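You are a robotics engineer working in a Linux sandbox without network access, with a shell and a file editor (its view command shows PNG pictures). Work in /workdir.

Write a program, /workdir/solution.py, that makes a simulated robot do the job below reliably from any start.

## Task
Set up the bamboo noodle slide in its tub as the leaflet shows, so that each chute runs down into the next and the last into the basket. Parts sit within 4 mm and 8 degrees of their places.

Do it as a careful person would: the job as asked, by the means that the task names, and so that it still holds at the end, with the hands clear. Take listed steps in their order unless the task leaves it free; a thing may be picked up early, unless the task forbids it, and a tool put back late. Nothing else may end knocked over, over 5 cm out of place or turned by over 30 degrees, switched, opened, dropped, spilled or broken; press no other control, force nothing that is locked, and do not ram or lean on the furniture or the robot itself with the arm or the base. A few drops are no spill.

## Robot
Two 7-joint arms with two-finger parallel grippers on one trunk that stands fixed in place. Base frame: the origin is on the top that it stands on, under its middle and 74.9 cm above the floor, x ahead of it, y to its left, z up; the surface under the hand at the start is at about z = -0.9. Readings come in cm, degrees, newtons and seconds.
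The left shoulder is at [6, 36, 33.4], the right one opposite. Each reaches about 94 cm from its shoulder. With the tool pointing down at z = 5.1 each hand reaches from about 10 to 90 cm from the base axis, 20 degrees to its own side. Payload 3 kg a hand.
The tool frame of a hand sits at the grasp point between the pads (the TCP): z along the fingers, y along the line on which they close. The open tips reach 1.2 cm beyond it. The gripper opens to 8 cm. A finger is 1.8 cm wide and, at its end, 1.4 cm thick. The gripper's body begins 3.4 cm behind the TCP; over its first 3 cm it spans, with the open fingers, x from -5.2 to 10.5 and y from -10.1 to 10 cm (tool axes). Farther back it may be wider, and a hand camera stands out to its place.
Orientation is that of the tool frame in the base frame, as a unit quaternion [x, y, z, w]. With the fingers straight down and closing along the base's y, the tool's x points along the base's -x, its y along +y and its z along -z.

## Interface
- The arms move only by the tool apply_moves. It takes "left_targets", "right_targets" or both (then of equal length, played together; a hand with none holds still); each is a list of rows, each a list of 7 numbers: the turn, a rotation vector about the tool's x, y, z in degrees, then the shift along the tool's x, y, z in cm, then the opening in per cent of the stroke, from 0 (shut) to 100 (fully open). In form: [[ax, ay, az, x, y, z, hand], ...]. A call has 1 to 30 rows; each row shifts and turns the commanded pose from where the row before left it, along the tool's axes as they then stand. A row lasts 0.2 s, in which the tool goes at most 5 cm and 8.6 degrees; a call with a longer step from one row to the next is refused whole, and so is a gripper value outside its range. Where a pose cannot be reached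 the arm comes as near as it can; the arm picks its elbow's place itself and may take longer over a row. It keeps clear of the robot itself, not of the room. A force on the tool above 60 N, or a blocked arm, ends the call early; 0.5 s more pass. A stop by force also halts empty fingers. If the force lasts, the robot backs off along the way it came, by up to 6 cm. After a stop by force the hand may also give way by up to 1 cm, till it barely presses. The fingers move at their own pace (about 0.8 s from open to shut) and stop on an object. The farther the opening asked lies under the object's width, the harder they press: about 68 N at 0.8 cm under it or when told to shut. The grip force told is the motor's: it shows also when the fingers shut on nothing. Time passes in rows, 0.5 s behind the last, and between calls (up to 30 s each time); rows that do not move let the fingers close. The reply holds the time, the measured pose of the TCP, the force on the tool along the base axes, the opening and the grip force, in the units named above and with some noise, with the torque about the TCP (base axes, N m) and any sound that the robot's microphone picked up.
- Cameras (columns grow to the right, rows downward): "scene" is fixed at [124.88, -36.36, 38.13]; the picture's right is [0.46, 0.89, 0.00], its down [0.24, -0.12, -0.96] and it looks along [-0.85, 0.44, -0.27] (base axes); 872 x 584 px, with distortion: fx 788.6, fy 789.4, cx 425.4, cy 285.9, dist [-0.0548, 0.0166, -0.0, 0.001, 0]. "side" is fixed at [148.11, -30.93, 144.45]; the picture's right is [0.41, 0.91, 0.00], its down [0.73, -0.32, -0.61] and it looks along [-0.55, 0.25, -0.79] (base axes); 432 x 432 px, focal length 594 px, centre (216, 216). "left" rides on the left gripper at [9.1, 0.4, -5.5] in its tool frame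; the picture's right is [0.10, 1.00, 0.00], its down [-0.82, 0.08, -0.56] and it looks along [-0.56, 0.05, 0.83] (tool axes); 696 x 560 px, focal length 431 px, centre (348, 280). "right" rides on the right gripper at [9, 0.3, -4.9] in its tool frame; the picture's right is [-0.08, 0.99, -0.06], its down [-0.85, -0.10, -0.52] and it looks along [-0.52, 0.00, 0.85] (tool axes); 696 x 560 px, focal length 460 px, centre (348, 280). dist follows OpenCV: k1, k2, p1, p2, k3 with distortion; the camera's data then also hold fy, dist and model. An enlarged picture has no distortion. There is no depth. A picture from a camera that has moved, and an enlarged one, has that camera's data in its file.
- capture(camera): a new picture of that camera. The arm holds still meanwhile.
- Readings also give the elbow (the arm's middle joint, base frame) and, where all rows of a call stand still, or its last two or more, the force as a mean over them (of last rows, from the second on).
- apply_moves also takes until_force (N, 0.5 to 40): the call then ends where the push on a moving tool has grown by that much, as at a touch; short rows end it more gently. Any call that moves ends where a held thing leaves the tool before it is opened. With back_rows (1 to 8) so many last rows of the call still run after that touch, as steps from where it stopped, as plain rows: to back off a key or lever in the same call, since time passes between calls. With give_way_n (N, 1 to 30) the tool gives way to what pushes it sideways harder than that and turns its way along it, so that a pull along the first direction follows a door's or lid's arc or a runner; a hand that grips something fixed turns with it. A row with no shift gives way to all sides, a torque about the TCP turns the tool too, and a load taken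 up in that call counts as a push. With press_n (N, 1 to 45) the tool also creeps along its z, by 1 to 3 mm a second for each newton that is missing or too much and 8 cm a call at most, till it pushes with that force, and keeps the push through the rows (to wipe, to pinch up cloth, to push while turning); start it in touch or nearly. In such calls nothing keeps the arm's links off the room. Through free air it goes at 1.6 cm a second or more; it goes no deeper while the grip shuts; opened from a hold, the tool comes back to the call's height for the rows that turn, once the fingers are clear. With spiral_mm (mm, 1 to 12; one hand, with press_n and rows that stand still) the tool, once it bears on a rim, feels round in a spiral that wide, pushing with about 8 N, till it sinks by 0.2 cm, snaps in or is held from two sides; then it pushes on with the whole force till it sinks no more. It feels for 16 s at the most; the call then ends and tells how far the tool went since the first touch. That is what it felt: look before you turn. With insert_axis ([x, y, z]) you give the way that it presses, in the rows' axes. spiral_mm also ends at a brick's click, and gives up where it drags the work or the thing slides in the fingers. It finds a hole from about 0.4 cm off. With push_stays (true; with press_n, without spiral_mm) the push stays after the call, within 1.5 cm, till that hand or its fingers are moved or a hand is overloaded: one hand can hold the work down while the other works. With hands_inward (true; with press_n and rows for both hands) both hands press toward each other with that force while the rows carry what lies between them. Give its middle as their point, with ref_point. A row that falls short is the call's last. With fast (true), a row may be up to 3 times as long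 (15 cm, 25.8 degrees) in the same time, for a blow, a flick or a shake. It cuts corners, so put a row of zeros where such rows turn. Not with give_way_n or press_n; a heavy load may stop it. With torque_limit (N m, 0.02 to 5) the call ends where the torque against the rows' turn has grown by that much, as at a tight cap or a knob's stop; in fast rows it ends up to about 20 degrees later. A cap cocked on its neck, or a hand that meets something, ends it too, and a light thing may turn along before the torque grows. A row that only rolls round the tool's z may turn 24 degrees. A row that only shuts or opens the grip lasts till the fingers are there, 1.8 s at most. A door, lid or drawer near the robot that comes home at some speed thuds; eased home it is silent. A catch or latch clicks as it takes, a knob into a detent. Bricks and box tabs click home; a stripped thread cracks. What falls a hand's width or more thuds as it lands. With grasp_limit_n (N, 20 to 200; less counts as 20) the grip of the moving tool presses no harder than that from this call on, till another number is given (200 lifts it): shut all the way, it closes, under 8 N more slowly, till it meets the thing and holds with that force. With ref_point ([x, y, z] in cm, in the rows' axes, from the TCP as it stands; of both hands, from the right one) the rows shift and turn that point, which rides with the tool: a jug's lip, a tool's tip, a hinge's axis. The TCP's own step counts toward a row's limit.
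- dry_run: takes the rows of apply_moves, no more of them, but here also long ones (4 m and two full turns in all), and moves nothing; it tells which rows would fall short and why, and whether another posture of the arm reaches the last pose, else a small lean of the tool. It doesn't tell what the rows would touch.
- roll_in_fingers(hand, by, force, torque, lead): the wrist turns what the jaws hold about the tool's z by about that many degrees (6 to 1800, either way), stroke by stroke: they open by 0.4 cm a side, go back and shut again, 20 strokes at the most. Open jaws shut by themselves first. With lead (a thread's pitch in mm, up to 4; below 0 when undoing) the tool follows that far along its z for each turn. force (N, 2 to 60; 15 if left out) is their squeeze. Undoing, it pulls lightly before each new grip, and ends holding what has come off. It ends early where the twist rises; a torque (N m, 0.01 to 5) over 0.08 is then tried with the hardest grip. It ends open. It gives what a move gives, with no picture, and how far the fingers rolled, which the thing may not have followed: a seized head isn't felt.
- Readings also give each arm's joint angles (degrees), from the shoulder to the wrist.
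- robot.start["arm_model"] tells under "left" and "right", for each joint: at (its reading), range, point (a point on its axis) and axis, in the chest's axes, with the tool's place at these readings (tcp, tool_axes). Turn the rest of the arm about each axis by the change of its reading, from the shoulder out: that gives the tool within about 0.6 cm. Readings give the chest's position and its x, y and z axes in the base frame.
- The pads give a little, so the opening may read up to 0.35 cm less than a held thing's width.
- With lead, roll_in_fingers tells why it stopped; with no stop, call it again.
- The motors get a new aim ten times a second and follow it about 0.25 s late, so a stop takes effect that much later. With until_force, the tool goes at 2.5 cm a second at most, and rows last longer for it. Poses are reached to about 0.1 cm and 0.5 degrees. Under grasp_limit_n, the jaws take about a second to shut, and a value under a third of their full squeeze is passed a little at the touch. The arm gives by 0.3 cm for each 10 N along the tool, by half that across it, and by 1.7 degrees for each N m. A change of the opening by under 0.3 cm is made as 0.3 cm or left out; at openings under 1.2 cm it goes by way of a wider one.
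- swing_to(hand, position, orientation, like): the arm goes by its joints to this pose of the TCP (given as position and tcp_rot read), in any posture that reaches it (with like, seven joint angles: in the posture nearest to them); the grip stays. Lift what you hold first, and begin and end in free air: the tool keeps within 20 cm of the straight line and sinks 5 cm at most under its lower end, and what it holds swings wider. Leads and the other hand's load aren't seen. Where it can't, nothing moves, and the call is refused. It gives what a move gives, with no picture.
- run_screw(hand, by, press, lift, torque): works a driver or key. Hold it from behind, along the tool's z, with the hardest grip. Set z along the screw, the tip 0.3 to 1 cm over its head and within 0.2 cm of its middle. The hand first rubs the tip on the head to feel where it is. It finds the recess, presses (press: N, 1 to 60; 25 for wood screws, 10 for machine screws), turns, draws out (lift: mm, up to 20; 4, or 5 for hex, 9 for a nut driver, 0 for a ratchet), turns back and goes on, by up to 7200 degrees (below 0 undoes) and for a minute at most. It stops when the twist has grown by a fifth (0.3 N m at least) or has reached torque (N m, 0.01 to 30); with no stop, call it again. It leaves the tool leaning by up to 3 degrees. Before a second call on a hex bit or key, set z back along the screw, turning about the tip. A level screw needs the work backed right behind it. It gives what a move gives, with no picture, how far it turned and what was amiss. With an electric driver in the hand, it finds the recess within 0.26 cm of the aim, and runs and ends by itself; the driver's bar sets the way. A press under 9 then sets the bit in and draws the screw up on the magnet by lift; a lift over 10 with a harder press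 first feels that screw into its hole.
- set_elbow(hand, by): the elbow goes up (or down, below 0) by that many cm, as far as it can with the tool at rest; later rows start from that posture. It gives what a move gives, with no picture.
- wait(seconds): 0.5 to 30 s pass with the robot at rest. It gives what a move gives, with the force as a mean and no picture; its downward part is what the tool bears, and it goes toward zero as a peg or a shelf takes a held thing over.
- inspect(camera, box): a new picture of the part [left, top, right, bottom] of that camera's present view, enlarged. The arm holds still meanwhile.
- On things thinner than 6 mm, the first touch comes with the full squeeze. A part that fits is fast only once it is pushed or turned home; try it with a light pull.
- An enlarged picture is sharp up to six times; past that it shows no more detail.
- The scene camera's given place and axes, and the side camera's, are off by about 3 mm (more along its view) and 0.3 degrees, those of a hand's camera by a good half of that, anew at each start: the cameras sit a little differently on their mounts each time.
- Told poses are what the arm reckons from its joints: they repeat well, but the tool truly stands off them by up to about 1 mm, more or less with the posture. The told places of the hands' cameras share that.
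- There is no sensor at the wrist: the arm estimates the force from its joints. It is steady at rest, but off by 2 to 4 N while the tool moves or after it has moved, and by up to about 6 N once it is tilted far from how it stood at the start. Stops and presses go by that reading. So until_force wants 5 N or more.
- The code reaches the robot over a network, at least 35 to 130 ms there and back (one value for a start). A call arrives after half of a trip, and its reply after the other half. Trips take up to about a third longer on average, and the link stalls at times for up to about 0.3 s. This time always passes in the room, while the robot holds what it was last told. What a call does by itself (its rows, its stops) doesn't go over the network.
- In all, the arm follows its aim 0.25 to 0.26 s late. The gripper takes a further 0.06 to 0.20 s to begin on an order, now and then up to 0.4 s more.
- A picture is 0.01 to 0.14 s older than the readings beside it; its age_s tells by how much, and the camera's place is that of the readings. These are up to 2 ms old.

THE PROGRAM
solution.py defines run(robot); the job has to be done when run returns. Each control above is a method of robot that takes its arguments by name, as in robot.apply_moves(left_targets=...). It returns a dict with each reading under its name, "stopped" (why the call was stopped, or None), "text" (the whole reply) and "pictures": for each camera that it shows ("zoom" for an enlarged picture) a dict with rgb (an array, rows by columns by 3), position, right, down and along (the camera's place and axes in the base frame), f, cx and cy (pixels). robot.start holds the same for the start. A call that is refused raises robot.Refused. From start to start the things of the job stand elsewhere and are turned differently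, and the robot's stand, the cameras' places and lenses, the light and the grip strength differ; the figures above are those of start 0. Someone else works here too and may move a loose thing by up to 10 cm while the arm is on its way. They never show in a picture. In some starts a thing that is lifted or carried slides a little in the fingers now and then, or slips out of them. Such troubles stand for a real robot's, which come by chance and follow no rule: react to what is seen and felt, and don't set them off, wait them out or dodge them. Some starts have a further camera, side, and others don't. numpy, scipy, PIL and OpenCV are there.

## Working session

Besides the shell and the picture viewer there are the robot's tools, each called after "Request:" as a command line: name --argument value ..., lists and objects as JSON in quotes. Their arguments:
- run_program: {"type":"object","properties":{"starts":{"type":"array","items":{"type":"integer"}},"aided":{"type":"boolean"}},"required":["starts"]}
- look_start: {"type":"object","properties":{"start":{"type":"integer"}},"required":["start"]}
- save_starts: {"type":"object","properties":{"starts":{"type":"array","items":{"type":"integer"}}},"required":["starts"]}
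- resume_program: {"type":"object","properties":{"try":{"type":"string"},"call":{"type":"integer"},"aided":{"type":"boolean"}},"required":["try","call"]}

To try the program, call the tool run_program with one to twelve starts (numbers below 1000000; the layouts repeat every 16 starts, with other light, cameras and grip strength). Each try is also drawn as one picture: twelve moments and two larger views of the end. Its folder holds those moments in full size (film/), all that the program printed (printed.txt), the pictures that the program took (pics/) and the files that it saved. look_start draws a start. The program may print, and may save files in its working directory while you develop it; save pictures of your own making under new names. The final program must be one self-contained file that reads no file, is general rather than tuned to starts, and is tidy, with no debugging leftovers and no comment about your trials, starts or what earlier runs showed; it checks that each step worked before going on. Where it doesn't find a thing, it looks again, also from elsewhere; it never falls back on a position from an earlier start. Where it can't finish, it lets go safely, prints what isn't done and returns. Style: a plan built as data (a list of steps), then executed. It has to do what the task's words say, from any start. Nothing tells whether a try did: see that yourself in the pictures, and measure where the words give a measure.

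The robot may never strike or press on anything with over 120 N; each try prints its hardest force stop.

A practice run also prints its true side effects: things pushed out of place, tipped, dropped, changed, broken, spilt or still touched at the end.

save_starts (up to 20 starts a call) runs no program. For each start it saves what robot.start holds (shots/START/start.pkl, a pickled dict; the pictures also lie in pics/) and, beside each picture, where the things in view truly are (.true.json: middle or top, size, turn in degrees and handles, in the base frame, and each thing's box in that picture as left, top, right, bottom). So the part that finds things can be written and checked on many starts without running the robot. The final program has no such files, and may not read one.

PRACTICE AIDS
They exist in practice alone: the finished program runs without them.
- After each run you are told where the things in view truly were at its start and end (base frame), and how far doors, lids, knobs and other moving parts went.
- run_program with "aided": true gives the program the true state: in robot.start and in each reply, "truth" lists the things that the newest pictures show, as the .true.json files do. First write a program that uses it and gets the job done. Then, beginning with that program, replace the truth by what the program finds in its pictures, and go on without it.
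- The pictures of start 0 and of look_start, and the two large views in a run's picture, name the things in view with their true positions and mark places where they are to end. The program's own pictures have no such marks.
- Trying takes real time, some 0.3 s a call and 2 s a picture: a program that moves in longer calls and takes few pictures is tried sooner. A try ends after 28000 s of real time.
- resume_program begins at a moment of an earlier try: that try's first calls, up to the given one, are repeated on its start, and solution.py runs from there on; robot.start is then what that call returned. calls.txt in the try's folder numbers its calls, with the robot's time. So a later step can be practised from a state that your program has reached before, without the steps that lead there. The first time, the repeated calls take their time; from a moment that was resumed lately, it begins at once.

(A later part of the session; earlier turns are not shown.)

```bash
cd /workdir && sed -n 1,620p solution.py
```

```text
"""Sets up the bamboo noodle slide in its tub, in the order of the leaflet.

The parts are found by fitting meshes of them to the edges in the pictures. Every move is first played through
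on a model of the arm and checked for room. Lengths are in cm, angles in degrees, poses are 4 x 4 matrices.
"""
import copy
import functools
import heapq
import itertools
from collections import Counter
from dataclasses import dataclass, replace

import cv2
import numpy as np
from scipy import ndimage
from scipy.spatial import ConvexHull, cKDTree
from scipy.spatial.transform import Rotation


class Trouble(Exception):
    """A step did not work out; the program looks again and retries."""


# ---------------------------------------------------------------- poses

UP = np.array([0.0, 0.0, 1.0])


def pose(rotation=None, position=(0, 0, 0)):
    T = np.eye(4)
    if rotation is not None:
        T[:3, :3] = rotation
    T[:3, 3] = position
    return T


def shift(x=0.0, y=0.0, z=0.0):
    return pose(None, (x, y, z))


def spin(vector):
    """Rotation matrix of a rotation vector in radians."""
    return cv2.Rodrigues(np.asarray(vector, float))[0]


def spin_of(matrix):
    return Rotation.from_matrix(matrix[:3, :3]).as_rotvec()


def turn(axis, degrees):
    return pose(spin(np.eye(3)["xyz".index(axis)] * np.radians(degrees)))


def inverse(T):
    return pose(T[:3, :3].T, -T[:3, :3].T @ T[:3, 3])


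def carry(T, points):
    return np.asarray(points, float) @ T[:3, :3].T + T[:3, 3]


def unit(v):
    return v / np.maximum(np.linalg.norm(v, axis=-1, keepdims=True), 1e-12)


def angle(a, b):
    return float(np.degrees(np.arccos(np.clip(unit(a) @ unit(b), -1, 1))))


def heading(v):
    return float(np.degrees(np.arctan2(v[1], v[0])))


def wrap(degrees, period=360.0):
    return (degrees + period / 2) % period - period / 2


def apart(A, B):
    """Distance and angle between two poses."""
    cosine = (np.trace(A[:3, :3].T @ B[:3, :3]) - 1) / 2
    return float(np.linalg.norm(A[:3, 3] - B[:3, 3])), float(np.degrees(np.arccos(np.clip(cosine, -1, 1))))


def nudged(T, step, pivot):
    """The pose T, turned about the pivot by the step's first half (radians) and shifted by its second."""
    rotation = spin(step[:3])
    return pose(rotation, pivot - rotation @ pivot + step[3:]) @ T


def twisted_like(T, model):
    """The pose T, turned about its own z to come as near to the model as it can."""
    return T @ turn("z", heading(T[:3, :3].T @ model[:3, 0]))


DOWN = turn("y", 180)


# ---------------------------------------------------------------- meshes

PLAIN, GREEN, DARK = 0, 1, 2


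def circle(radius, z, sides=32):
    a = np.arange(sides) * 2 * np.pi / sides
    return np.c_[radius * np.cos(a), radius * np.sin(a), np.full(sides, z)]


def rectangle(half_x, half_y, z):
    return np.array([[1, -1, 1], [1, 1, 1], [-1, 1, 1], [-1, -1, 1]]) * [half_x, half_y, float(z)]


def loft(loops, paint=PLAIN, at=None, closed=True):
    """Faces (quad, paint) between successive loops; paint is one value or one for each band."""
    faces = []
    for low, high, colour in zip(loops, loops[1:], np.broadcast_to(paint, len(loops) - 1)):
        for i in range(len(low) - (not closed)):
            j = (i + 1) % len(low)
            quad = np.array([low[i], low[j], high[j], high[i]])
            faces.append((quad if at is None else carry(at, quad), colour))
    return faces


def lathe(profile, paint=PLAIN, at=None):
    return loft([circle(r, z) for r, z in profile], paint, at)


def block(half_x, half_y, height, chamfer=0.0, paint=PLAIN, at=None):
    loops = [rectangle(half_x, half_y, 0), rectangle(half_x, half_y, height - chamfer)]
    if chamfer:
        loops.append(rectangle(half_x - chamfer, half_y - chamfer, height))
    if at is not None:
        loops = [carry(at, loop) for loop in loops]
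    return loft(loops, paint) + [(loops[0][::-1], paint), (loops[-1], paint)]


class Shape:
    """A mesh of quads, with points along its edges and a cloud of points on its faces."""

    def __init__(self, faces, step=0.4):
        self.quads = q = np.array([quad for quad, _ in faces])
        self.paint = np.array([paint for _, paint in faces])
        area = np.cross(q[:, 2] - q[:, 0], q[:, 3] - q[:, 1]) / 2
        self.normals = unit(area)
        self.corners = np.unique(q.reshape(-1, 3).round(4), axis=0)
        self.middle = (self.corners.min(0) + self.corners.max(0)) / 2
        self.radius = np.linalg.norm(self.corners - self.middle, axis=1).max()
        self._sample_edges(step)
        self._sample_faces(np.linalg.norm(area, axis=1), step)

    def _sample_edges(self, step):
        sides = {}
        for face, corner in itertools.product(range(len(self.quads)), range(4)):
            ends = frozenset(tuple(self.quads[face, k % 4].round(4)) for k in (corner, corner + 1))
            if len(ends) == 2:
                sides.setdefault(ends, []).append((face, corner))
        rows = []
        for ends, users in sides.items():
            length = np.linalg.norm(np.subtract(*ends))
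            count = int(np.ceil(max(length / step, min(length, 1.4) / 0.25)))
            rows += [(*users[0], users[-1][0], (k + 0.5) / count) for k in range(count)]
        rows = np.array(rows)
        face, corner, other = rows[:, :3].astype(int).T
        a, b = self.quads[face, corner], self.quads[face, (corner + 1) % 4]
        self.edge_points, self.edge_ways = a + (b - a) * rows[:, 3:], unit(b - a)
        self.edge_faces = np.c_[face, other]
        bent = np.sum(self.normals[face] * self.normals[other], 1) < 0.8
        self.edge_shows = (self.paint[face] != self.paint[other]) | (bent & (self.paint[face] == PLAIN))

    def _sample_faces(self, area, step):
        count = int(area.sum() / step ** 2)
        k = np.arange(count) + 0.5
        self.cloud_faces = np.searchsorted(np.cumsum(area), k * area.sum() / count)
        u, v = (k * 0.754878 % 1)[:, None], (k * 0.569840 % 1)[:, None]
        q = self.quads[self.cloud_faces]
        self.cloud = (q[:, 0] * (1 - u) + q[:, 1] * u) * (1 - v) + (q[:, 3] * (1 - u) + q[:, 2] * u) * v

    def facing(self, eye):
        return np.sum(self.normals * unit(eye - self.quads.mean(1)), 1)

    def hides(self, eye, points, slack=0.05):
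        """Which of the points lie behind this mesh, seen from the eye."""
        hidden = np.zeros(len(points), bool)
        reach = np.linalg.norm(points - eye, axis=1)
        rays = (points - eye) / reach[:, None]
        near = np.flatnonzero(np.linalg.norm(np.cross(rays, self.middle - eye), axis=1) < self.radius)
        if len(near):
            front = self.facing(eye) > 0
            q, normals = self.quads[front] - eye, self.normals[front]
            walls = np.cross(np.roll(q, -1, 1), q)
            inside = np.ones((len(near), len(q)), bool)
            for k in range(4):
                inside &= rays[near] @ walls[:, k].T >= -1e-9
            ray, face = np.nonzero(inside)
            ray = near[ray]
            depth = np.sum(normals[face] * q[face, 0], 1) / np.minimum(np.sum(normals[face] * rays[ray], 1), -1e-9)
            hidden[ray[depth < reach[ray] - slack]] = True
        return hidden

    def outline(self, eye):
        """The edge points seen from the eye: their numbers and the paints to their left and right."""
        front = (self.facing(eye) > 0)[self.edge_faces]
        index = np.flatnonzero((front[:, 0] != front[:, 1]) | (self.edge_shows & front.any(1)))
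        index = index[~self.hides(eye, self.edge_points[index])]
        return index, np.where(front[index], self.paint[self.edge_faces[index]], PLAIN)

    def skin(self, eye, most=150):
        """Some cloud points that are seen squarely from the eye, and their paints."""
        index = np.flatnonzero(self.facing(eye)[self.cloud_faces] > 0.4)
        index = index[::len(index) // most + 1]
        index = index[~self.hides(eye, self.cloud[index])]
        return self.cloud[index], self.paint[self.cloud_faces[index]]


class Thing:
    """A shape at a size and a pose."""

    def __init__(self, kind, shape, T, size=1.0):
        self.kind, self.shape, self.T, self.size = kind, shape, T, size
        self.score = 0.0

    def at(self, T):
        return Thing(self.kind, self.shape, T, self.size)

    def outward(self, points):
        return carry(self.T, np.asarray(points, float) * self.size)

    def inward(self, points):
        return carry(inverse(self.T), points) / self.size

    def hides(self, eye, points):
        return self.shape.hides(self.inward(eye), self.inward(points), 0.3)

    @property
    def name(self):
        return self.kind + " post" * (self.kind in SHOULDER)

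    @property
    def middle(self):
        return self.outward(self.shape.middle)

    @property
    def corners(self):
        return self.outward(self.shape.corners)

    @property
    def cloud(self):
        return np.r_[self.outward(self.shape.cloud), self.corners]

    @property
    def tilt(self):
        return angle(self.T[:3, 2], UP)


# ---------------------------------------------------------------- the kit, at size 1

TUB, TUB_FLOOR = (13.5, 12.0), 1.2
RING = (-7.63, -6.0)
PEGS = {"tall": (-1.51, 7.51), "medium": (7.5, 2.1), "short": (2.1, -7.0)}
SHOULDER = {"tall": 16.62, "medium": 10.82, "short": 5.02}
PIPE = shift(z=4.05) @ turn("y", 8)     # a chute's trough, seen from its socket; it runs down along x
BOARD = 0.8                             # thickness of the boards that the parts are laid out on


def tub_shape():
    inside, rim = (12.74, 11.24), 3.17
    loops = [rectangle(*TUB, 0), rectangle(*TUB, rim), rectangle(*inside, rim), rectangle(*inside, TUB_FLOOR)]
    faces = loft(loops) + [(rectangle(12.75, 11.25, TUB_FLOOR), PLAIN)]
    faces += lathe([(2.9, 0), (3.41, 0), (3.41, 0.7), (2.9, 0.7), (2.9, 0)], DARK, shift(*RING, TUB_FLOOR))
    for peg in PEGS.values():
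        faces += block(0.6, 0.6, 1.35, 0.16, DARK, shift(*peg, TUB_FLOOR))
    return Shape(faces, 0.7)


def post_shape(height):
    profile, paint = [(0, 0), (1.65, 0), (1.8, 0.1)], [GREEN, GREEN]
    for node in np.arange(3.0, height, 5.81):
        profile += [(1.8, node - 0.165), (1.88, node), (1.8, node + 0.165)]
        paint += [GREEN, DARK, DARK]
    profile += [(1.8, height - 0.1), (1.65, height), (0, height)]
    return Shape(lathe(profile, paint + [GREEN, GREEN, PLAIN]) + block(0.6, 0.6, 1.29, 0.16, at=shift(z=height)))


def basket_shape():
    outside = [(0, 0), (2.56, 0), (2.9, 0.75), (3.58, 1.4), (4.12, 2.1), (4.38, 2.95), (4.52, 4.05)]
    inside = [(4.33, 4.05), (4.27, 4.01), (4.22, 3.92), (4.03, 2.95), (3.7, 2.1), (2.47, 0.7), (0, 0.7)]
    return Shape(lathe(outside + inside, [PLAIN] * 12 + [DARK]))


def chute_shape():
    def section(radius, x):
        a = np.r_[np.pi, np.linspace(np.pi, 2 * np.pi, 17), 2 * np.pi]
        points = np.c_[np.full(19, x), radius * np.cos(a), radius * np.sin(a)]
        points[[0, -1] if radius else slice(None), 2] = 0.59
        return carry(PIPE, points)

    trough = [section(1.85, -8.5), section(2.2, -8.5), section(2.2, 8.5), section(1.85, 8.5)]
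    wall = [section(0, -8.31), section(1.85, -8.31), section(1.85, -7.9), section(0, -7.9)]
    faces = loft(trough + trough[:1], [PLAIN, GREEN, PLAIN, PLAIN], closed=False)
    faces += loft(wall[:2], closed=False) + loft(wall[2:], closed=False)
    for loops in (trough, wall):
        faces += [(np.array(loops)[:, 0], PLAIN), (np.array(loops)[::-1, -1], PLAIN)]
    return Shape(faces + block(1.4, 1.2, 1.94))


SHAPES = {"tub": tub_shape(), "basket": basket_shape(), "chute": chute_shape(),
          "leaflet": Shape(block(0.15, 21, 29.8, at=shift(9.6, 0, 0.47) @ turn("y", -30)), 1.0),
          **{name: post_shape(height) for name, height in SHOULDER.items()}}
TENON = Shape(block(0.6, 0.6, 1.29, 0.16))
KIT = Counter(tall=1, medium=1, short=1, basket=1, chute=3)

# How the parts may stand, lie, or be lodged on other things.
STANDING = {kind: [pose()] for kind in KIT}
FALLEN = {"basket": [turn("x", roll) for roll in (20, 45, 160, 180)],
          "chute": [turn("x", roll) @ turn("y", -8) for roll in (76, -76, 180, 0, 35, -35, 125, -125)],
          **{name: [turn("y", pitch) for pitch in (90, 75, 105, 20)] for name in SHOULDER}}
LODGED = {**{kind: [turn("y", pitch) for pitch in range(0, 181, 18)] for kind in KIT},
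          "chute": [turn("y", pitch) @ T for pitch in (0, 22, -22, 45, -45) for T in FALLEN["chute"]]}
# The ends of the axes of the long parts, and their radii.
SPINES = {"chute": (carry(PIPE, [(-8, 0, 0), (8, 0, 0)]), 2.2),
          **{name: ([0 * UP, height * UP], 1.8) for name, height in SHOULDER.items()}}
# Tilts from which a part drops back onto its foot, and attitudes from which it at least doesn't land upside down.
SELF_RIGHTING = {"short": 12, "basket": 25}
HALF_TURNED = {"basket": [turn("x", 100)], "chute": [turn("x", roll) @ turn("y", -8) for roll in (105, -105)]}


def resting(thing, x, y, floor):
    """The thing, turned as it is, with its middle over x, y and its lowest point on the floor."""
    return thing.at(shift(*[x, y] - thing.middle[:2], floor - thing.corners[:, 2].min()) @ thing.T)


def righted(thing, tilt=0.0):
    """The thing, raised on the spot till only this tilt is left."""
    rotation = spin(unit(np.cross(thing.T[:3, 2], UP)) * np.radians(thing.tilt - tilt))
    raised = thing.at(pose(rotation @ thing.T[:3, :3], thing.T[:3, 3]))
    return resting(raised, *raised.middle[:2], thing.corners[:, 2].min())


def on_its_side(part):
    """The attitudes in which a part can be laid down. A post keeps its turn about its own axis."""
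    return {"basket": [], "chute": FALLEN["chute"][:2]}.get(part.kind, [righted(part, 90).T])


# ---------------------------------------------------------------- pictures and edge fitting

def camera_pose(picture):
    u, _, vt = np.linalg.svd(np.array([picture["right"], picture["down"], picture["along"]]).T)
    return pose(u @ vt, picture["position"])


class Camera:
    """What is learnt about a camera: how far it is off its told pose, and the gains that make white white."""

    # The usual errors: the turn (radians) and the shift of its mount, and the turns of the joints that carry it.
    SPREAD = np.array([0.004] * 3 + [0.22] * 3 + [0.0025] * 7)

    def __init__(self, name):
        self.name, self.errors, self.gains = name, np.zeros(13), np.ones(3, np.float32)


class View:
    """One picture, with the things that block it and the way that each joint moves its camera."""

    def __init__(self, picture, camera, blinds=(), by_joints=np.zeros((7, 6))):
        self.camera, self.blinds, self.told = camera, list(blinds), camera_pose(picture)
        self.by_errors = np.r_[np.kron(np.eye(2), self.told[:3, :3].T), by_joints]
        self.f, self.centre = picture["f"], np.array([picture["cx"], picture["cy"]]) - 0.5
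        self.rgb = cv2.GaussianBlur(np.asarray(picture["rgb"], np.float32), (0, 0), 0.8) * camera.gains
        self.extent = np.array(self.rgb.shape[1::-1])

    @property
    def T(self):
        return nudged(self.told, self.camera.errors @ self.by_errors, self.told[:3, 3])

    def project(self, points):
        local = carry(inverse(self.T), points)
        depth = np.maximum(local[..., 2], 0.1)
        return local[..., :2] / depth[..., None] * self.f + self.centre, depth

    def framed(self, pixels, margin=3):
        return np.all((pixels >= margin) & (pixels <= self.extent - 1 - margin), -1)

    def sees(self, points, others=()):
        seen = self.framed(self.project(points)[0])
        for other in [*self.blinds, *others]:
            if seen.any():
                seen[seen] = ~other.hides(self.T[:3, 3], points[seen])
        return seen

    def colours(self, pixels):
        return cv2.remap(self.rgb, pixels.astype(np.float32), None, cv2.INTER_LINEAR, None, cv2.BORDER_REPLICATE)

    def skin(self, thing, others=()):
        """The colours that the picture shows on the thing, and the paints that are due there."""
        points, paints = thing.shape.skin(thing.inward(self.T[:3, 3]))
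        points = thing.outward(points)
        seen = self.sees(points, others)
        u, v = self.project(points[seen])[0].round().astype(int).T
        return self.rgb[v, u], paints[seen]


def greenness(rgb):
    return np.log((rgb[..., 1] + 10) / (np.maximum(rgb[..., 0], rgb[..., 2]) + 10))


def is_green(rgb):
    return np.clip((greenness(rgb) - 0.03) / 0.08, 0, 1)


CONTRAST = np.array([[0.33, 0.34, 0.33], [-1.6, 1.6, 0.0], [0.5, 0.5, -1.0]], np.float32).T
FAINT_EDGE = 0.022


class Trace:
    """The edges of a thing that a view should show, and the search for them in the picture."""

    def __init__(self, thing, view, others=()):
        self.thing, self.view = thing, view
        index, paints = thing.shape.outline(thing.inward(view.T[:3, 3]))
        seen = view.sees(thing.outward(thing.shape.edge_points[index]), others)
        self.index, paints = index[seen], paints[seen]
        self.share = seen.mean()
        self.dark = (paints[:, 0] == DARK) * 1.0 - (paints[:, 1] == DARK)
        self.green = ((paints[:, 0] == GREEN) * 1.0 - (paints[:, 1] == GREEN)) * (self.dark == 0)

    def search(self, reach):
        """Looks across each edge, up to reach cm away. Sets how far off it was found, and how clearly."""
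        thing, view = self.thing, self.view
        self.points = thing.outward(thing.shape.edge_points[self.index])
        pixels, depth = view.project(self.points)
        ahead = view.project(self.points + 0.01 * thing.shape.edge_ways[self.index] @ thing.T[:3, :3].T)[0]
        along = unit(ahead - pixels)
        left = np.c_[along[:, 1], -along[:, 0]]
        self.pixel = depth / view.f
        span = np.maximum(reach / self.pixel, 2.0)
        stride = np.maximum(span / 24, 0.7)
        half = int(np.ceil(np.max(span / stride))) + 2
        offsets = np.arange(-half, half + 1) * stride[:, None]
        line = pixels[:, None] + offsets[..., None] * left[:, None]
        spread = (np.clip(0.05 / self.pixel, 0.8, 3.0)[:, None] * along)[:, None]
        rgb = sum(view.colours(line + k * spread) for k in (-2, -1, 0, 1, 2)) / 5
        change = rgb[:, 2:] - rgb[:, :-2]
        level = ndimage.uniform_filter1d(rgb, 7, axis=1)[:, 1:-1] + 20
        strength = np.linalg.norm(change / level @ CONTRAST, axis=2)
        green = greenness(rgb)
        wrong = (self.dark[:, None] * change.sum(2) > 0) | (self.green[:, None] * (green[:, 2:] - green[:, :-2]) < 0)
        steep = np.linalg.norm(change @ CONTRAST, axis=2)
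        before, here, after = steep[:, :-2], steep[:, 1:-1], steep[:, 2:]
        peak = (here >= before) & (here > after) & ~wrong[:, 1:-1] & view.framed(line[:, 2:-2], 1)
        vertex = (after - before) / np.maximum(4 * here - 2 * (before + after), 1e-6)
        clear = np.where(peak, strength[:, 1:-1] ** 2 / (strength[:, 1:-1] ** 2 + (2 * FAINT_EDGE) ** 2), 0)
        found = np.where(peak, offsets[:, 2:-2] + stride[:, None] * vertex, 0)
        merit = clear * strength[:, 1:-1] ** 0.3 * np.exp(-(found / span[:, None]) ** 2)
        best = np.arange(len(pixels)), merit.argmax(1)
        self.off, self.clear, self.span = found[best] * self.pixel, clear[best], span * self.pixel
        slant = np.sum(left * (pixels - view.centre), 1) / view.f
        self.across = np.c_[left, -slant] @ view.T[:3, :3].T
        return self

    def weights(self, off):
        noise = 0.03 ** 2 + (0.5 * self.pixel) ** 2
        return self.clear / noise / (1 + (off / (0.35 * self.span)) ** 2) ** 2

    def by_pose(self, pivot):
        """How the edges move in the picture with a turn about the pivot and with a shift."""
        return np.c_[np.cross(self.points - pivot, self.across), self.across]

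    def by_errors(self):
        """How they move with the errors of the camera."""
        return -self.by_pose(self.view.told[:3, 3]) @ self.view.by_errors.T

    def hits(self):
        self.search(0.12)
        return self.clear * np.exp(-self.off ** 2 / (0.07 ** 2 + self.pixel ** 2))


def traces(thing, views, others=()):
    near = [view for view in views if view.framed(view.project(thing.cloud[::5])[0]).any()]
    others = [other for other in others if other is not thing]
    return [trace for trace in (Trace(thing, view, others) for view in near) if len(trace.index) >= 12]


def robust_step(found, slopes, stiffness, pull=0.0):
    """The least-squares step that lays the edges on those found, with little heed to strays."""
    step = np.zeros(len(stiffness))
    for soften in (3.0, 1.7, 1.0):
        normal, right = np.diag(stiffness), stiffness * pull
        for trace, slope in zip(found, slopes):
            weight = trace.weights((trace.off - slope @ step) / soften)
            normal, right = normal + slope.T @ (slope * weight[:, None]), right + slope.T @ (weight * trace.off)
        step = np.linalg.solve(normal, right)
    return step


TRUST = 30    # weight of what is known of the cameras, since neighbouring edge points err alike
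COARSE = (0.9, 0.6, 0.4, 0.25, 0.15)
FINE = (0.3, 0.18, 0.1, 0.07)


def fit(things, views, others=(), reaches=FINE, cameras=(), rigid=True, resize=False):
    """Moves things onto their edges in the views, as one rigid group or each on its own. Only parts may tilt.

    The errors of the given cameras, and with resize the size of the things, are fitted along with them.
    """
    groups = [things] if rigid else [[thing] for thing in things]
    others = [*things, *(other for other in others if other not in things)]
    stiffness = np.concatenate([*([3e3 if group[0].kind in KIT else 1e10] * 2 + [1e3] + [100] * 3 for group in groups),
                                [1e3 if resize else 1e14], *(TRUST / camera.SPREAD ** 2 for camera in cameras)])
    pull, count = np.zeros(len(stiffness)), 6 * len(groups)
    for reach in reaches:
        found = [trace for thing in things for trace in traces(thing, views, others)]
        for _ in range(2 if found else 0):
            pivots = [group[0].middle for group in groups]
            slopes = [np.hstack([*(trace.by_pose(at) * (trace.thing in group) for group, at in zip(groups, pivots)),
                                 np.sum((trace.points - trace.thing.T[:3, 3]) * trace.across, 1, keepdims=True),
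                                 *(trace.by_errors() * (camera is trace.view.camera) for camera in cameras)])
                      for trace in (trace.search(reach) for trace in found)]
            step = robust_step(found, slopes, stiffness, pull)
            pull[count + 1:] -= step[count + 1:]
            for group, pivot, change in zip(groups, pivots, step[:count].reshape(-1, 6)):
                for thing in group:
                    thing.T, thing.size = nudged(thing.T, change, pivot), thing.size * (1 + step[count])
            for camera, change in zip(cameras, step[count + 1:].reshape(-1, 13)):
                camera.errors = camera.errors + change


def judge(thing, views, others=()):
    """Sets and returns the thing's score: how well the views bear out its edges and its green, from 0 to 1."""
    found = traces(thing, views, others)
    thing.score = 0.0
    if found and max(trace.share for trace in found) > 0.2:
        colours, paints = map(np.concatenate, zip(*(trace.view.skin(thing, others) for trace in found)))
        green, plain = (is_green(colours[paints == paint]) for paint in (GREEN, PLAIN))
        few = 0.15 * len(paints) + 1
        missing, surplus = np.sum(1 - green) / (len(green) + few), plain.sum() / (len(plain) + few)
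        due = 0.78 if thing.kind in SHOULDER else 1.0    # a post has edges that are too fine to show
        thing.score = np.concatenate([trace.hits() for trace in found]).mean() / due * (1 - missing) * (1 - surplus)
    return thing.score


def best_fit(guesses, views, others=(), reaches=COARSE, **options):
    for guess in guesses:
        fit([guess], views, others, reaches, **options)
    return max(guesses, key=lambda guess: judge(guess, views, others))


def turn_to_tenon(post, views, others):
    """Turns a post about its axis till its square tenon matches the views."""
    def match(degrees):
        found = traces(Thing("tenon", TENON, top @ turn("z", degrees), post.size), views, others)
        return sum(np.sum(trace.hits() / (trace.pixel + 0.03)) for trace in found)

    others = [other for other in others if other is not post]
    top = post.T @ shift(z=SHOULDER[post.kind] * post.size)
    post.T = post.T @ turn("z", max(sorted(range(-45, 45, 5), key=abs), key=match))


def turn_to_wall(chute, views, others):
    """Turns a chute end for end if its end wall and its socket match the views better that way."""
    def match(guess):
        refit(guess, views, others)
        return sum(np.sum(trace.hits() - 0.4) for trace in traces(guess, views, others))

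    chute.T = max(chute.at(chute.T), chute.at(chute.T @ PIPE @ turn("z", 180) @ inverse(PIPE)), key=match).T


def refit(part, views, others, guesses=(), tenon_shows=True):
    """Fits a part anew that may have shifted a little, above all along its length. Returns its score."""
    others, before = [other for other in others if other is not part], part.T
    length = PIPE[:3, 0] if part.kind == "chute" else UP
    guesses = [part.at(T) for T in (*guesses, *(part.T @ shift(*length * by) for by in (0, -1.4, 1.4)))]
    part.T = best_fit([part.at(part.T), best_fit(guesses, views, others)], views, others, FINE).T
    if part.kind in SHOULDER and tenon_shows:
        turn_to_tenon(part, views, others)
        fit([part], views, others, FINE[2:])
    elif part.kind != "chute":
        part.T = twisted_like(part.T, before)
    return judge(part, views, others)


def balance_white(paper, views):
    """Sets the gains of each camera so that the paper looks white."""
    for camera in {view.camera for view in views}:
        own = [view for view in views if view.camera is camera]
        colours = np.concatenate([view.skin(paper)[0] for view in own]) + 1
        if len(colours) > 20:
            pale = colours[colours.min(1) >= np.median(colours.min(1))]
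            gains = np.median(pale[:, 1:2] / pale, axis=0)
            camera.gains *= gains
            for view in own:
                view.rgb *= gains


# ---------------------------------------------------------------- finding things anywhere on the table

CELL, LAYER, WAYS = 0.4, 0.8, 8
FIRST_CELL, CELLS = np.array([0.0, -74.0]), (230, 370)    # the area within reach of the arms
SURE, LIKELY = 0.5, 0.42    # scores at which a find is taken at once, and when nothing better turns up


def pixel_rays(view, step=1):
    u, v = ((np.arange(0, n, step) + (step - 1) / 2 - c) / view.f for n, c in zip(view.extent, view.centre))
    return np.dstack([*np.meshgrid(u, v), np.ones((len(v), len(u)))])


def open_pixels(view, others=()):
    """1 where the view shows the table and what is on it, 0 where something is in the way."""
    rays, eye = pixel_rays(view, 8) @ view.T[:3, :3].T, view.T[:3, 3]
    ground = eye + rays * (eye[2] + 2) / np.maximum(-rays[..., 2:], 0.1)
    seen = view.sees(ground.reshape(-1, 3), others).reshape(rays.shape[:2]).astype(np.float32)
    return cv2.resize(cv2.erode(seen, np.ones((3, 3))), tuple(view.extent))


def marks(view):
    """For each pixel: how much it looks like a level edge that runs in each of the WAYS, and how green it is."""
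    level = cv2.blur(view.rgb, (7, 7)) + 20
    dx, dy = (cv2.Sobel(view.rgb, -1, *order, scale=0.25) / level @ CONTRAST for order in ((1, 0), (0, 1)))
    xx, yy, xy = np.sum(dx * dx, 2), np.sum(dy * dy, 2), np.sum(dx * dy, 2)
    slope = np.arctan2(2 * xy, xx - yy) / 2
    across = np.dstack([np.cos(slope), np.sin(slope)])
    normal = np.dstack([across, -np.sum(across * pixel_rays(view)[..., :2], 2)]) @ view.T[:3, :3].T
```

Request:
run_program --starts '[100,101,102,103,104,105,106,107,108,109,110,111]'

```text
start 100: the program ran to its end; ended at 1242 s after 504 calls; force stops 0; side effects: slide tall post on the floor; picture: runs/027_start100/film.png
truly, at the start (base frame, cm): noodle tub middle [50.3, 16.0, 0.9], turned 87.0 degrees; catch basket middle [61.2, -8.1, 2.1], turned 50.0 degrees; short bamboo post middle [50.5, -20.3, 3.1], turned 180.0 degrees; bamboo chute middle [60.2, 42.0, 2.9], turned 84.0 degrees; medium bamboo post middle [44.3, -12.5, 6.0], turned -38.0 degrees; bamboo chute middle [52.3, 43.9, 2.9], turned -102.0 degrees; tall bamboo post middle [42.7, -17.4, 8.8], turned -113.0 degrees; bamboo chute middle [35.3, 41.5, 2.2], turned -16.0 degrees; bamboo post board middle [51.7, -13.9, -0.3], turned 87.0 degrees; chute board middle [52.3, 43.8, 0.1], turned 78.0 degrees
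truly, at the end (base frame, cm): noodle tub middle [50.3, 16.0, 0.9], turned 87.0 degrees; catch basket middle [55.8, 8.4, 2.5], turned 81.0 degrees; short bamboo post middle [50.5, -20.3, 3.1], turned 180.0 degrees; bamboo chute middle [60.2, 42.0, 2.9], turned 84.0 degrees; medium bamboo post middle [44.3, -12.5, 6.0], turned -38.0 degrees; bamboo chute middle [52.3, 43.9, 2.9], turned -102.0 degrees; tall bamboo post middle [61.5, -16.0, -72.9], turned -64.0 degrees; bamboo chute middle [35.3, 41.5, 2.2], turned -16.0 degrees
Next: basket into the ring.
Next: tall post onto its peg.
Looking again: stopped in row 20 (left hand): the held thing left the tool; the commanded pose is now the measured one.
Next: tall post onto its peg.
Looking again: its part is out of sight or out of reach.
Next: tall post onto its peg.
Looking again: its part is out of sight or out of reach.
Next: tall post onto its peg.
Looking again: its part is out of sight or out of reach.
Next: tall post onto its peg.
Looking again: its part is out of sight or out of reach.
Next: tall post onto its peg.
Not done: tall post onto its peg; medium post onto its peg; short post onto its peg; chute onto the short post, running into the basket; chute onto the medium post, running into the low chute; chute onto the tall post, running into the middle chute

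start 101: the program ran to its end; ended at 598 s after 312 calls; force stops 0; side effects: none; picture: runs/027_start101/film.png
truly, at the start (base frame, cm): noodle tub middle [49.3, 12.1, 0.9], turned 29.0 degrees; catch basket middle [61.6, -14.2, 2.1], turned 157.0 degrees; short bamboo post middle [41.2, -24.7, 3.2], turned 100.0 degrees; bamboo chute middle [52.6, 42.7, 2.9], turned -79.0 degrees; medium bamboo post middle [50.0, -10.1, 6.0], turned 60.0 degrees; bamboo chute middle [44.6, 39.0, 2.9], turned 97.0 degrees; tall bamboo post middle [44.1, -7.9, 8.9], turned 107.0 degrees; bamboo chute middle [34.3, 39.4, 2.9], turned -66.0 degrees; bamboo post board middle [52.9, -17.0, -0.3], turned 85.0 degrees; chute board middle [44.5, 41.1, 0.1], turned 101.0 degrees; noodle slide leaflet middle [19.7, 6.8, 12.6], turned 93.0 degrees
truly, at the end (base frame, cm): noodle tub middle [49.3, 12.1, 0.9], turned 29.0 degrees; catch basket middle [45.6, 3.4, 2.5], turned -141.0 degrees; short bamboo post middle [54.5, 7.1, 3.6], turned 119.0 degrees; bamboo chute middle [54.5, 7.2, 8.3], turned -151.0 degrees; medium bamboo post middle [54.7, 17.5, 6.4], turned -150.0 degrees; bamboo chute middle [54.6, 17.6, 13.9], turned -61.0 degrees; tall bamboo post middle [44.4, 17.8, 9.3], turned 118.0 degrees; bamboo chute middle [44.3, 17.8, 19.6], turned 29.0 degrees
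Next: basket into the ring.
Next: tall post onto its peg.
Next: medium post onto its peg.
Looking again: stopped in row 2 (right hand): the held thing left the tool; the commanded pose is now the measured one.
Next: short post onto its peg.
Next: chute onto the short post, running into the basket.
Next: chute onto the medium post, running into the low chute.
Next: chute onto the tall post, running into the middle chute.
The slide is set up.

start 102: the program ran to its end; ended at 745 s after 396 calls; force stops 0; side effects: none; picture: runs/027_start102/film.png
truly, at the start (base frame, cm): noodle tub middle [49.6, 13.6, 0.8], turned 92.0 degrees; catch basket middle [65.0, -14.8, 2.0], turned 35.0 degrees; short bamboo post middle [45.5, -28.3, 3.1], turned -123.0 degrees; bamboo chute middle [60.4, 41.9, 2.8], turned 90.0 degrees; medium bamboo post middle [44.0, -12.7, 6.0], turned 141.0 degrees; bamboo chute middle [49.4, 41.8, 2.8], turned -93.0 degrees; tall bamboo post middle [50.6, -10.5, 8.9], turned 78.0 degrees; bamboo chute middle [22.6, 39.1, 2.1], turned 158.0 degrees; bamboo post board middle [55.2, -17.8, -0.4], turned 102.0 degrees; chute board middle [51.8, 42.4, -0.1], turned 88.0 degrees; noodle slide leaflet middle [19.4, 5.6, 12.4], turned 101.0 degrees
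truly, at the end (base frame, cm): noodle tub middle [49.6, 13.6, 0.8], turned 91.0 degrees; catch basket middle [55.8, 6.0, 2.4], turned 180.0 degrees; short bamboo post middle [56.6, 15.9, 3.5], turned -88.0 degrees; bamboo chute middle [42.2, 11.8, 19.9], turned 92.0 degrees; medium bamboo post middle [47.3, 21.0, 6.4], turned 2.0 degrees; bamboo chute middle [56.6, 16.0, 8.3], turned -88.0 degrees; tall bamboo post middle [42.2, 11.9, 9.3], turned 92.0 degrees; bamboo chute middle [47.2, 21.0, 14.1], turned 2.0 degrees
Next: basket into the ring.
Next: tall post onto its peg.
Next: medium post onto its peg.
Next: short post onto its peg.
Next: chute onto the short post, running into the basket.
Looking again: stopped in row 1 (left hand): the held thing left the tool; the commanded pose is now the measured one.
Next: chute onto the short post, running into the basket.
Next: chute onto the medium post, running into the low chute.
Next: chute onto the tall post, running into the middle chute.
Next: chute onto the tall post, running into the middle chute.
Next: chute onto the tall post, running into the middle chute.
The slide is set up.

start 103: the program ran to its end; ended at 702 s after 361 calls; force stops 0; side effects: none; picture: runs/027_start103/film.png
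truly, at the start (base frame, cm): noodle tub middle [50.8, 14.0, 1.1], turned 74.0 degrees; catch basket middle [57.6, -9.4, 2.3], turned 85.0 degrees; short bamboo post middle [49.5, -24.1, 3.5], turned -165.0 degrees; bamboo chute middle [64.7, 36.8, 3.2], turned -62.0 degrees; medium bamboo post middle [41.2, -18.4, 6.5], turned 115.0 degrees; bamboo chute middle [52.2, 41.3, 3.2], turned -100.0 degrees; tall bamboo post middle [45.2, -6.0, 9.5], turned -157.0 degrees; bamboo chute middle [40.4, 43.2, 2.4], turned 85.0 degrees; bamboo post board middle [53.3, -16.2, -0.2], turned 91.0 degrees; chute board middle [54.5, 41.1, 0.2], turned 67.0 degrees; noodle slide leaflet middle [20.2, 8.3, 12.7], turned 87.0 degrees
truly, at the end (base frame, cm): noodle tub middle [50.8, 14.0, 1.1], turned 74.0 degrees; catch basket middle [54.5, 4.6, 2.8], turned -36.0 degrees; short bamboo post middle [58.4, 14.0, 3.9], turned 163.0 degrees; bamboo chute middle [58.5, 14.1, 8.9], turned -106.0 degrees; medium bamboo post middle [50.9, 22.1, 7.0], turned -16.0 degrees; bamboo chute middle [42.8, 14.5, 21.0], turned 74.0 degrees; tall bamboo post middle [42.9, 14.6, 10.0], turned 164.0 degrees; bamboo chute middle [50.8, 22.1, 14.9], turned -16.0 degrees
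Next: basket into the ring.
Next: tall post onto its peg.
Next: medium post onto its peg.
Next: short post onto its peg.
Next: chute onto the short post, running into the basket.
Next: chute onto the medium post, running into the low chute.
Looking again: stopped in row 4 (left hand): the held thing left the tool; the commanded pose is now the measured one.
Next: chute onto the medium post, running into the low chute.
Next: chute onto the tall post, running into the middle chute.
Next: chute onto the tall post, running into the middle chute.
The slide is set up.

start 104: the program ran to its end; ended at 727 s after 365 calls; force stops 0; side effects: none; picture: runs/027_start104/film.png
truly, at the start (base frame, cm): noodle tub middle [49.2, 1.2, 1.5], turned 112.0 degrees; catch basket middle [65.9, -23.0, 2.7], turned 23.0 degrees; short bamboo post middle [49.8, -39.5, 3.7], turned 8.0 degrees; bamboo chute middle [54.9, 34.2, 3.5], turned 123.0 degrees; medium bamboo post middle [50.4, -22.6, 6.5], turned 84.0 degrees; bamboo chute middle [45.3, 29.2, 3.5], turned 124.0 degrees; tall bamboo post middle [42.7, -26.5, 9.2], turned -61.0 degrees; bamboo chute middle [34.0, 27.4, 3.5], turned -158.0 degrees; bamboo post board middle [57.3, -27.6, 0.4], turned 121.0 degrees; noodle slide leaflet middle [22.3, -0.7, 13.3], turned 95.0 degrees
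truly, at the end (base frame, cm): noodle tub middle [49.2, 1.2, 1.5], turned 112.0 degrees; catch basket middle [57.2, -3.3, 3.1], turned 85.0 degrees; short bamboo post middle [54.7, 5.5, 4.1], turned 112.0 degrees; bamboo chute middle [54.6, 5.6, 8.7], turned -68.0 degrees; medium bamboo post middle [44.7, 7.0, 6.9], turned 112.0 degrees; bamboo chute middle [44.6, 6.9, 14.2], turned 22.0 degrees; tall bamboo post middle [43.2, -2.8, 9.6], turned -69.0 degrees; bamboo chute middle [43.2, -3.0, 19.7], turned 112.0 degrees
Next: basket into the ring.
Next: tall post onto its peg.
Next: medium post onto its peg.
Next: short post onto its peg.
Next: chute onto the short post, running into the basket.
Looking again: stopped in row 6 (right hand): the held thing left the tool; the commanded pose is now the measured one.
Next: chute onto the short post, running into the basket.
Next: chute onto the medium post, running into the low chute.
Next: chute onto the tall post, running into the middle chute.
Looking again: the chute is not where it should be.
Next: chute onto the tall post, running into the middle chute.
The slide is set up.

start 105: the program ran to its end; ended at 544 s after 292 calls; force stops 0; side effects: none; picture: runs/027_start105/film.png
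truly, at the start (base frame, cm): noodle tub middle [49.2, -2.7, 1.5], turned 79.0 degrees; catch basket middle [54.2, -27.4, 2.7], turned -115.0 degrees; short bamboo post middle [41.6, -39.4, 3.9], turned -166.0 degrees; bamboo chute middle [66.7, 28.8, 3.7], turned 82.0 degrees; medium bamboo post middle [38.8, -19.2, 7.1], turned 135.0 degrees; bamboo chute middle [56.5, 24.3, 3.7], turned 90.0 degrees; tall bamboo post middle [35.6, -31.4, 10.2], turned -139.0 degrees; bamboo chute middle [46.8, 29.7, 3.7], turned -138.0 degrees; chute board middle [56.5, 24.5, 0.5], turned 79.0 degrees; bamboo post board middle [46.5, -30.9, 0.2], turned 78.0 degrees; noodle slide leaflet middle [20.4, -4.5, 13.0], turned 74.0 degrees
truly, at the end (base frame, cm): noodle tub middle [49.2, -2.7, 1.5], turned 79.0 degrees; catch basket middle [54.0, -11.8, 3.3], turned 129.0 degrees; short bamboo post middle [57.1, -1.9, 4.5], turned -100.0 degrees; bamboo chute middle [57.1, -1.8, 9.6], turned -101.0 degrees; medium bamboo post middle [48.6, 5.7, 7.6], turned -11.0 degrees; bamboo chute middle [48.5, 5.7, 15.8], turned -11.0 degrees; tall bamboo post middle [41.0, -2.7, 10.7], turned 170.0 degrees; bamboo chute middle [41.0, -2.8, 22.1], turned 79.0 degrees
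Next: basket into the ring.
Next: basket into the ring.
Next: tall post onto its peg.
Next: medium post onto its peg.
Next: short post onto its peg.
Next: chute onto the short post, running into the basket.
Next: chute onto the medium post, running into the low chute.
Next: chute onto the tall post, running into the middle chute.
The slide is set up.

start 106: the program ran to its end; ended at 482 s after 266 calls; force stops 0; side effects: none; picture: runs/027_start106/film.png
truly, at the start (base frame, cm): noodle tub middle [49.1, -4.2, 1.1], turned 87.0 degrees; catch basket middle [55.8, -26.7, 2.4], turned 95.0 degrees; short bamboo post middle [45.7, -39.6, 3.5], turned 167.0 degrees; bamboo chute middle [64.4, 28.7, 3.3], turned 83.0 degrees; medium bamboo post middle [45.9, -31.9, 6.4], turned -156.0 degrees; bamboo chute middle [57.3, 22.8, 3.3], turned 93.0 degrees; tall bamboo post middle [34.3, -29.6, 9.3], turned 10.0 degrees; bamboo chute middle [46.0, 27.1, 3.3], turned 86.0 degrees; bamboo post board middle [46.4, -32.4, 0.0], turned 88.0 degrees; chute board middle [57.3, 22.9, 0.4], turned 93.0 degrees; noodle slide leaflet middle [23.3, 6.2, 12.8], turned 80.0 degrees
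truly, at the end (base frame, cm): noodle tub middle [49.1, -4.2, 1.1], turned 87.0 degrees; catch basket middle [54.7, -12.1, 2.8], turned -165.0 degrees; short bamboo post middle [56.2, -2.5, 3.9], turned 177.0 degrees; bamboo chute middle [47.3, 3.3, 14.3], turned -3.0 degrees; medium bamboo post middle [47.4, 3.3, 6.7], turned -3.0 degrees; bamboo chute middle [41.6, -5.5, 20.1], turned 87.0 degrees; tall bamboo post middle [41.6, -5.3, 9.6], turned -5.0 degrees; bamboo chute middle [56.2, -2.3, 8.6], turned -93.0 degrees
Next: basket into the ring.
Next: tall post onto its peg.
Next: medium post onto its peg.
Next: short post onto its peg.
Next: chute onto the short post, running into the basket.
Next: chute onto the medium post, running into the low chute.
Next: chute onto the tall post, running into the middle chute.
The slide is set up.

start 107: the program ran to its end; ended at 1704 s after 780 calls; force stops 0; side effects: none; picture: runs/027_start107/film.png
truly, at the start (base frame, cm): noodle tub middle [49.5, 8.1, 1.5], turned 91.0 degrees; catch basket middle [59.8, -27.2, 2.7], turned 55.0 degrees; short bamboo post middle [42.7, -28.4, 3.8], turned -129.0 degrees; bamboo chute middle [62.3, 40.1, 3.5], turned -88.0 degrees; medium bamboo post middle [42.5, -13.7, 6.5], turned 149.0 degrees; bamboo chute middle [55.8, 36.2, 3.5], turned 85.0 degrees; tall bamboo post middle [47.7, -23.9, 9.3], turned -39.0 degrees; bamboo chute middle [47.9, 37.0, 3.5], turned 85.0 degrees; bamboo post board middle [51.8, -21.2, 0.4], turned 82.0 degrees; chute board middle [55.8, 36.3, 0.7], turned 85.0 degrees; noodle slide leaflet middle [23.4, 7.3, 13.2], turned 83.0 degrees
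truly, at the end (base frame, cm): noodle tub middle [49.5, 8.1, 1.5], turned 91.0 degrees; catch basket middle [55.4, 1.0, 3.0], turned -100.0 degrees; short bamboo post middle [56.1, 10.2, 4.1], turned 1.0 degrees; bamboo chute middle [56.1, 10.3, 8.6], turned -89.0 degrees; medium bamboo post middle [47.4, 15.1, 6.8], turned 1.0 degrees; bamboo chute middle [47.2, 15.1, 14.1], turned 1.0 degrees; tall bamboo post middle [42.5, 6.5, 9.6], turned 91.0 degrees; bamboo chute middle [42.5, 6.4, 19.5], turned 91.0 degrees
Next: basket into the ring.
Looking again: stopped in row 19 (right hand): the held thing left the tool; the commanded pose is now the measured one.
Next: basket into the ring.
Next: tall post onto its peg.
Looking again: stopped in row 26 (right hand): the held thing left the tool; the commanded pose is now the measured one.
Next: tall post onto its peg.
Looking again: there is no free way for the tall post.
Next: tall post onto its peg.
Looking again: there is no free way for the tall post.
Next: tall post onto its peg.
Looking again: stopped in row 20 (right hand): the held thing left the tool; the commanded pose is now the measured one.
Next: tall post onto its peg.
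Next: medium post onto its peg.
Next: short post onto its peg.
Looking again: stopped in row 12 (left hand): the held thing left the tool; the commanded pose is now the measured one.
Next: short post onto its peg.
Next: chute onto the short post, running into the basket.
Looking again: stopped in row 4 (left hand): the held thing left the tool; the commanded pose is now the measured one.
Next: chute onto the short post, running into the basket.
Looking again: stopped in row 5 (left hand): the held thing left the tool; the commanded pose is now the measured one.
Next: chute onto the short post, running into the basket.
Next: chute onto the medium post, running into the low chute.
Next: chute onto the tall post, running into the middle chute.
The slide is set up.

start 108: the program ran to its end; ended at 470 s after 264 calls; force stops 0; side effects: none; picture: runs/027_start108/film.png
truly, at the start (base frame, cm): noodle tub middle [44.9, 18.0, 0.9], turned 99.0 degrees; catch basket middle [62.2, -3.1, 2.2], turned 125.0 degrees; short bamboo post middle [68.1, -12.9, 3.3], turned 144.0 degrees; bamboo chute middle [52.2, 48.2, 3.0], turned -81.0 degrees; medium bamboo post middle [42.9, -1.0, 6.3], turned -4.0 degrees; bamboo chute middle [43.8, 46.7, 3.0], turned 100.0 degrees; tall bamboo post middle [54.4, -10.9, 9.2], turned 66.0 degrees; bamboo chute middle [33.9, 48.0, 3.0], turned -82.0 degrees; bamboo post board middle [55.1, -8.3, -0.3], turned 99.0 degrees; chute board middle [43.8, 46.8, 0.0], turned 99.0 degrees
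truly, at the end (base frame, cm): noodle tub middle [44.9, 18.0, 0.9], turned 99.0 degrees; catch basket middle [52.2, 11.3, 2.6], turned 163.0 degrees; short bamboo post middle [51.6, 21.2, 3.7], turned -171.0 degrees; bamboo chute middle [51.6, 21.3, 8.6], turned -81.0 degrees; medium bamboo post middle [41.5, 25.3, 6.7], turned 8.0 degrees; bamboo chute middle [41.4, 25.3, 14.5], turned 9.0 degrees; tall bamboo post middle [37.5, 15.4, 9.6], turned 97.0 degrees; bamboo chute middle [37.5, 15.2, 20.5], turned 99.0 degrees
Next: basket into the ring.
Next: tall post onto its peg.
Next: medium post onto its peg.
Next: short post onto its peg.
Next: chute onto the short post, running into the basket.
Next: chute onto the medium post, running into the low chute.
Next: chute onto the tall post, running into the middle chute.
The slide is set up.

start 109: the program ran to its end; ended at 593 s after 326 calls; force stops 0; side effects: none; picture: runs/027_start109/film.png
truly, at the start (base frame, cm): noodle tub middle [43.0, 15.4, 0.8], turned 108.0 degrees; catch basket middle [57.5, -8.5, 2.0], turned -23.0 degrees; short bamboo post middle [59.2, -16.8, 3.2], turned -86.0 degrees; bamboo chute middle [52.6, 44.5, 3.0], turned 79.0 degrees; medium bamboo post middle [37.6, -8.5, 6.1], turned 150.0 degrees; bamboo chute middle [39.0, 47.5, 3.0], turned 92.0 degrees; tall bamboo post middle [37.7, -15.1, 9.0], turned 84.0 degrees; bamboo chute middle [23.5, 46.5, 1.2], turned 132.0 degrees; bamboo post board middle [48.4, -11.9, -0.4], turned 103.0 degrees; chute board middle [40.7, 45.7, 0.0], turned 99.0 degrees
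truly, at the end (base frame, cm): noodle tub middle [43.0, 15.4, 0.8], turned 108.0 degrees; catch basket middle [51.2, 9.9, 2.5], turned 35.0 degrees; short bamboo post middle [49.1, 19.6, 3.6], turned -73.0 degrees; bamboo chute middle [49.0, 19.7, 8.4], turned -72.0 degrees; medium bamboo post middle [38.7, 22.0, 6.6], turned 107.0 degrees; bamboo chute middle [38.6, 22.0, 14.3], turned 18.0 degrees; tall bamboo post middle [36.2, 11.7, 9.5], turned 108.0 degrees; bamboo chute middle [36.2, 11.6, 20.2], turned 108.0 degrees; chute board middle [40.7, 45.7, 0.0], turned 99.0 degrees
Next: basket into the ring.
Next: tall post onto its peg.
Next: medium post onto its peg.
Next: short post onto its peg.
Next: chute onto the short post, running into the basket.
Next: chute onto the medium post, running into the low chute.
Next: chute onto the tall post, running into the middle chute.
Next: chute onto the tall post, running into the middle chute.
Next: chute onto the tall post, running into the middle chute.
The slide is set up.

start 110: the program ran to its end; ended at 554 s after 319 calls; force stops 0; side effects: none; picture: runs/027_start110/film.png
truly, at the start (base frame, cm): noodle tub middle [50.3, 1.4, 1.5], turned 83.0 degrees; catch basket middle [57.5, -20.1, 2.7], turned 34.0 degrees; short bamboo post middle [61.4, -38.5, 3.9], turned 71.0 degrees; bamboo chute middle [63.4, 35.3, 3.7], turned 78.0 degrees; medium bamboo post middle [43.5, -23.3, 6.9], turned -100.0 degrees; bamboo chute middle [53.6, 33.6, 3.7], turned 104.0 degrees; tall bamboo post middle [48.0, -32.5, 10.0], turned 159.0 degrees; bamboo chute middle [36.9, 31.8, 1.8], turned 100.0 degrees; bamboo post board middle [53.2, -27.4, 0.2], turned 79.0 degrees; chute board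 middle [53.6, 33.7, 0.6], turned 104.0 degrees; noodle slide leaflet middle [21.6, 3.4, 13.1], turned 98.0 degrees
truly, at the end (base frame, cm): noodle tub middle [50.3, 1.4, 1.5], turned 83.0 degrees; catch basket middle [55.5, -7.4, 3.2], turned 93.0 degrees; short bamboo post middle [57.8, 2.7, 4.4], turned 173.0 degrees; bamboo chute middle [57.8, 2.8, 9.3], turned -97.0 degrees; medium bamboo post middle [49.1, 9.4, 7.4], turned -96.0 degrees; bamboo chute middle [49.0, 9.4, 15.4], turned -7.0 degrees; tall bamboo post middle [42.3, 0.8, 10.4], turned 173.0 degrees; bamboo chute middle [42.2, 0.7, 21.5], turned 83.0 degrees
Next: basket into the ring.
Next: tall post onto its peg.
Next: medium post onto its peg.
Next: short post onto its peg.
Next: chute onto the short post, running into the basket.
Next: chute onto the medium post, running into the low chute.
Next: chute onto the tall post, running into the middle chute.
Next: chute onto the tall post, running into the middle chute.
Next: chute onto the tall post, running into the middle chute.
The slide is set up.

start 111: the program ran to its end; ended at 516 s after 298 calls; force stops 0; side effects: none; picture: runs/027_start111/film.png
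truly, at the start (base frame, cm): noodle tub middle [51.0, 8.3, 1.3], turned 78.0 degrees; catch basket middle [59.5, -19.6, 2.6], turned -18.0 degrees; short bamboo post middle [69.3, -35.2, 1.5], turned 34.0 degrees; bamboo chute middle [55.1, 40.9, 3.4], turned 94.0 degrees; medium bamboo post middle [49.1, -21.3, 6.6], turned -84.0 degrees; bamboo chute middle [48.7, 39.8, 3.4], turned 99.0 degrees; tall bamboo post middle [48.1, -12.4, 9.5], turned -174.0 degrees; bamboo chute middle [37.1, 41.3, 3.4], turned -72.0 degrees; bamboo post board middle [54.5, -20.3, 0.1], turned 89.0 degrees; noodle slide leaflet middle [21.0, 8.8, 13.0], turned 96.0 degrees
truly, at the end (base frame, cm): noodle tub middle [51.0, 8.3, 1.3], turned 78.0 degrees; catch basket middle [55.3, -0.4, 3.0], turned 104.0 degrees; short bamboo post middle [58.3, 8.9, 4.1], turned 78.0 degrees; bamboo chute middle [50.3, 16.1, 14.7], turned -11.0 degrees; medium bamboo post middle [50.4, 16.1, 7.0], turned -101.0 degrees; bamboo chute middle [43.3, 8.2, 20.5], turned 78.0 degrees; tall bamboo post middle [43.3, 8.3, 9.9], turned 169.0 degrees; bamboo chute middle [58.3, 9.0, 8.9], turned -102.0 degrees
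Next: basket into the ring.
Next: tall post onto its peg.
Next: medium post onto its peg.
Next: short post onto its peg.
Next: short post onto its peg.
Next: chute onto the short post, running into the basket.
Next: chute onto the medium post, running into the low chute.
Next: chute onto the tall post, running into the middle chute.
The slide is set up.
```

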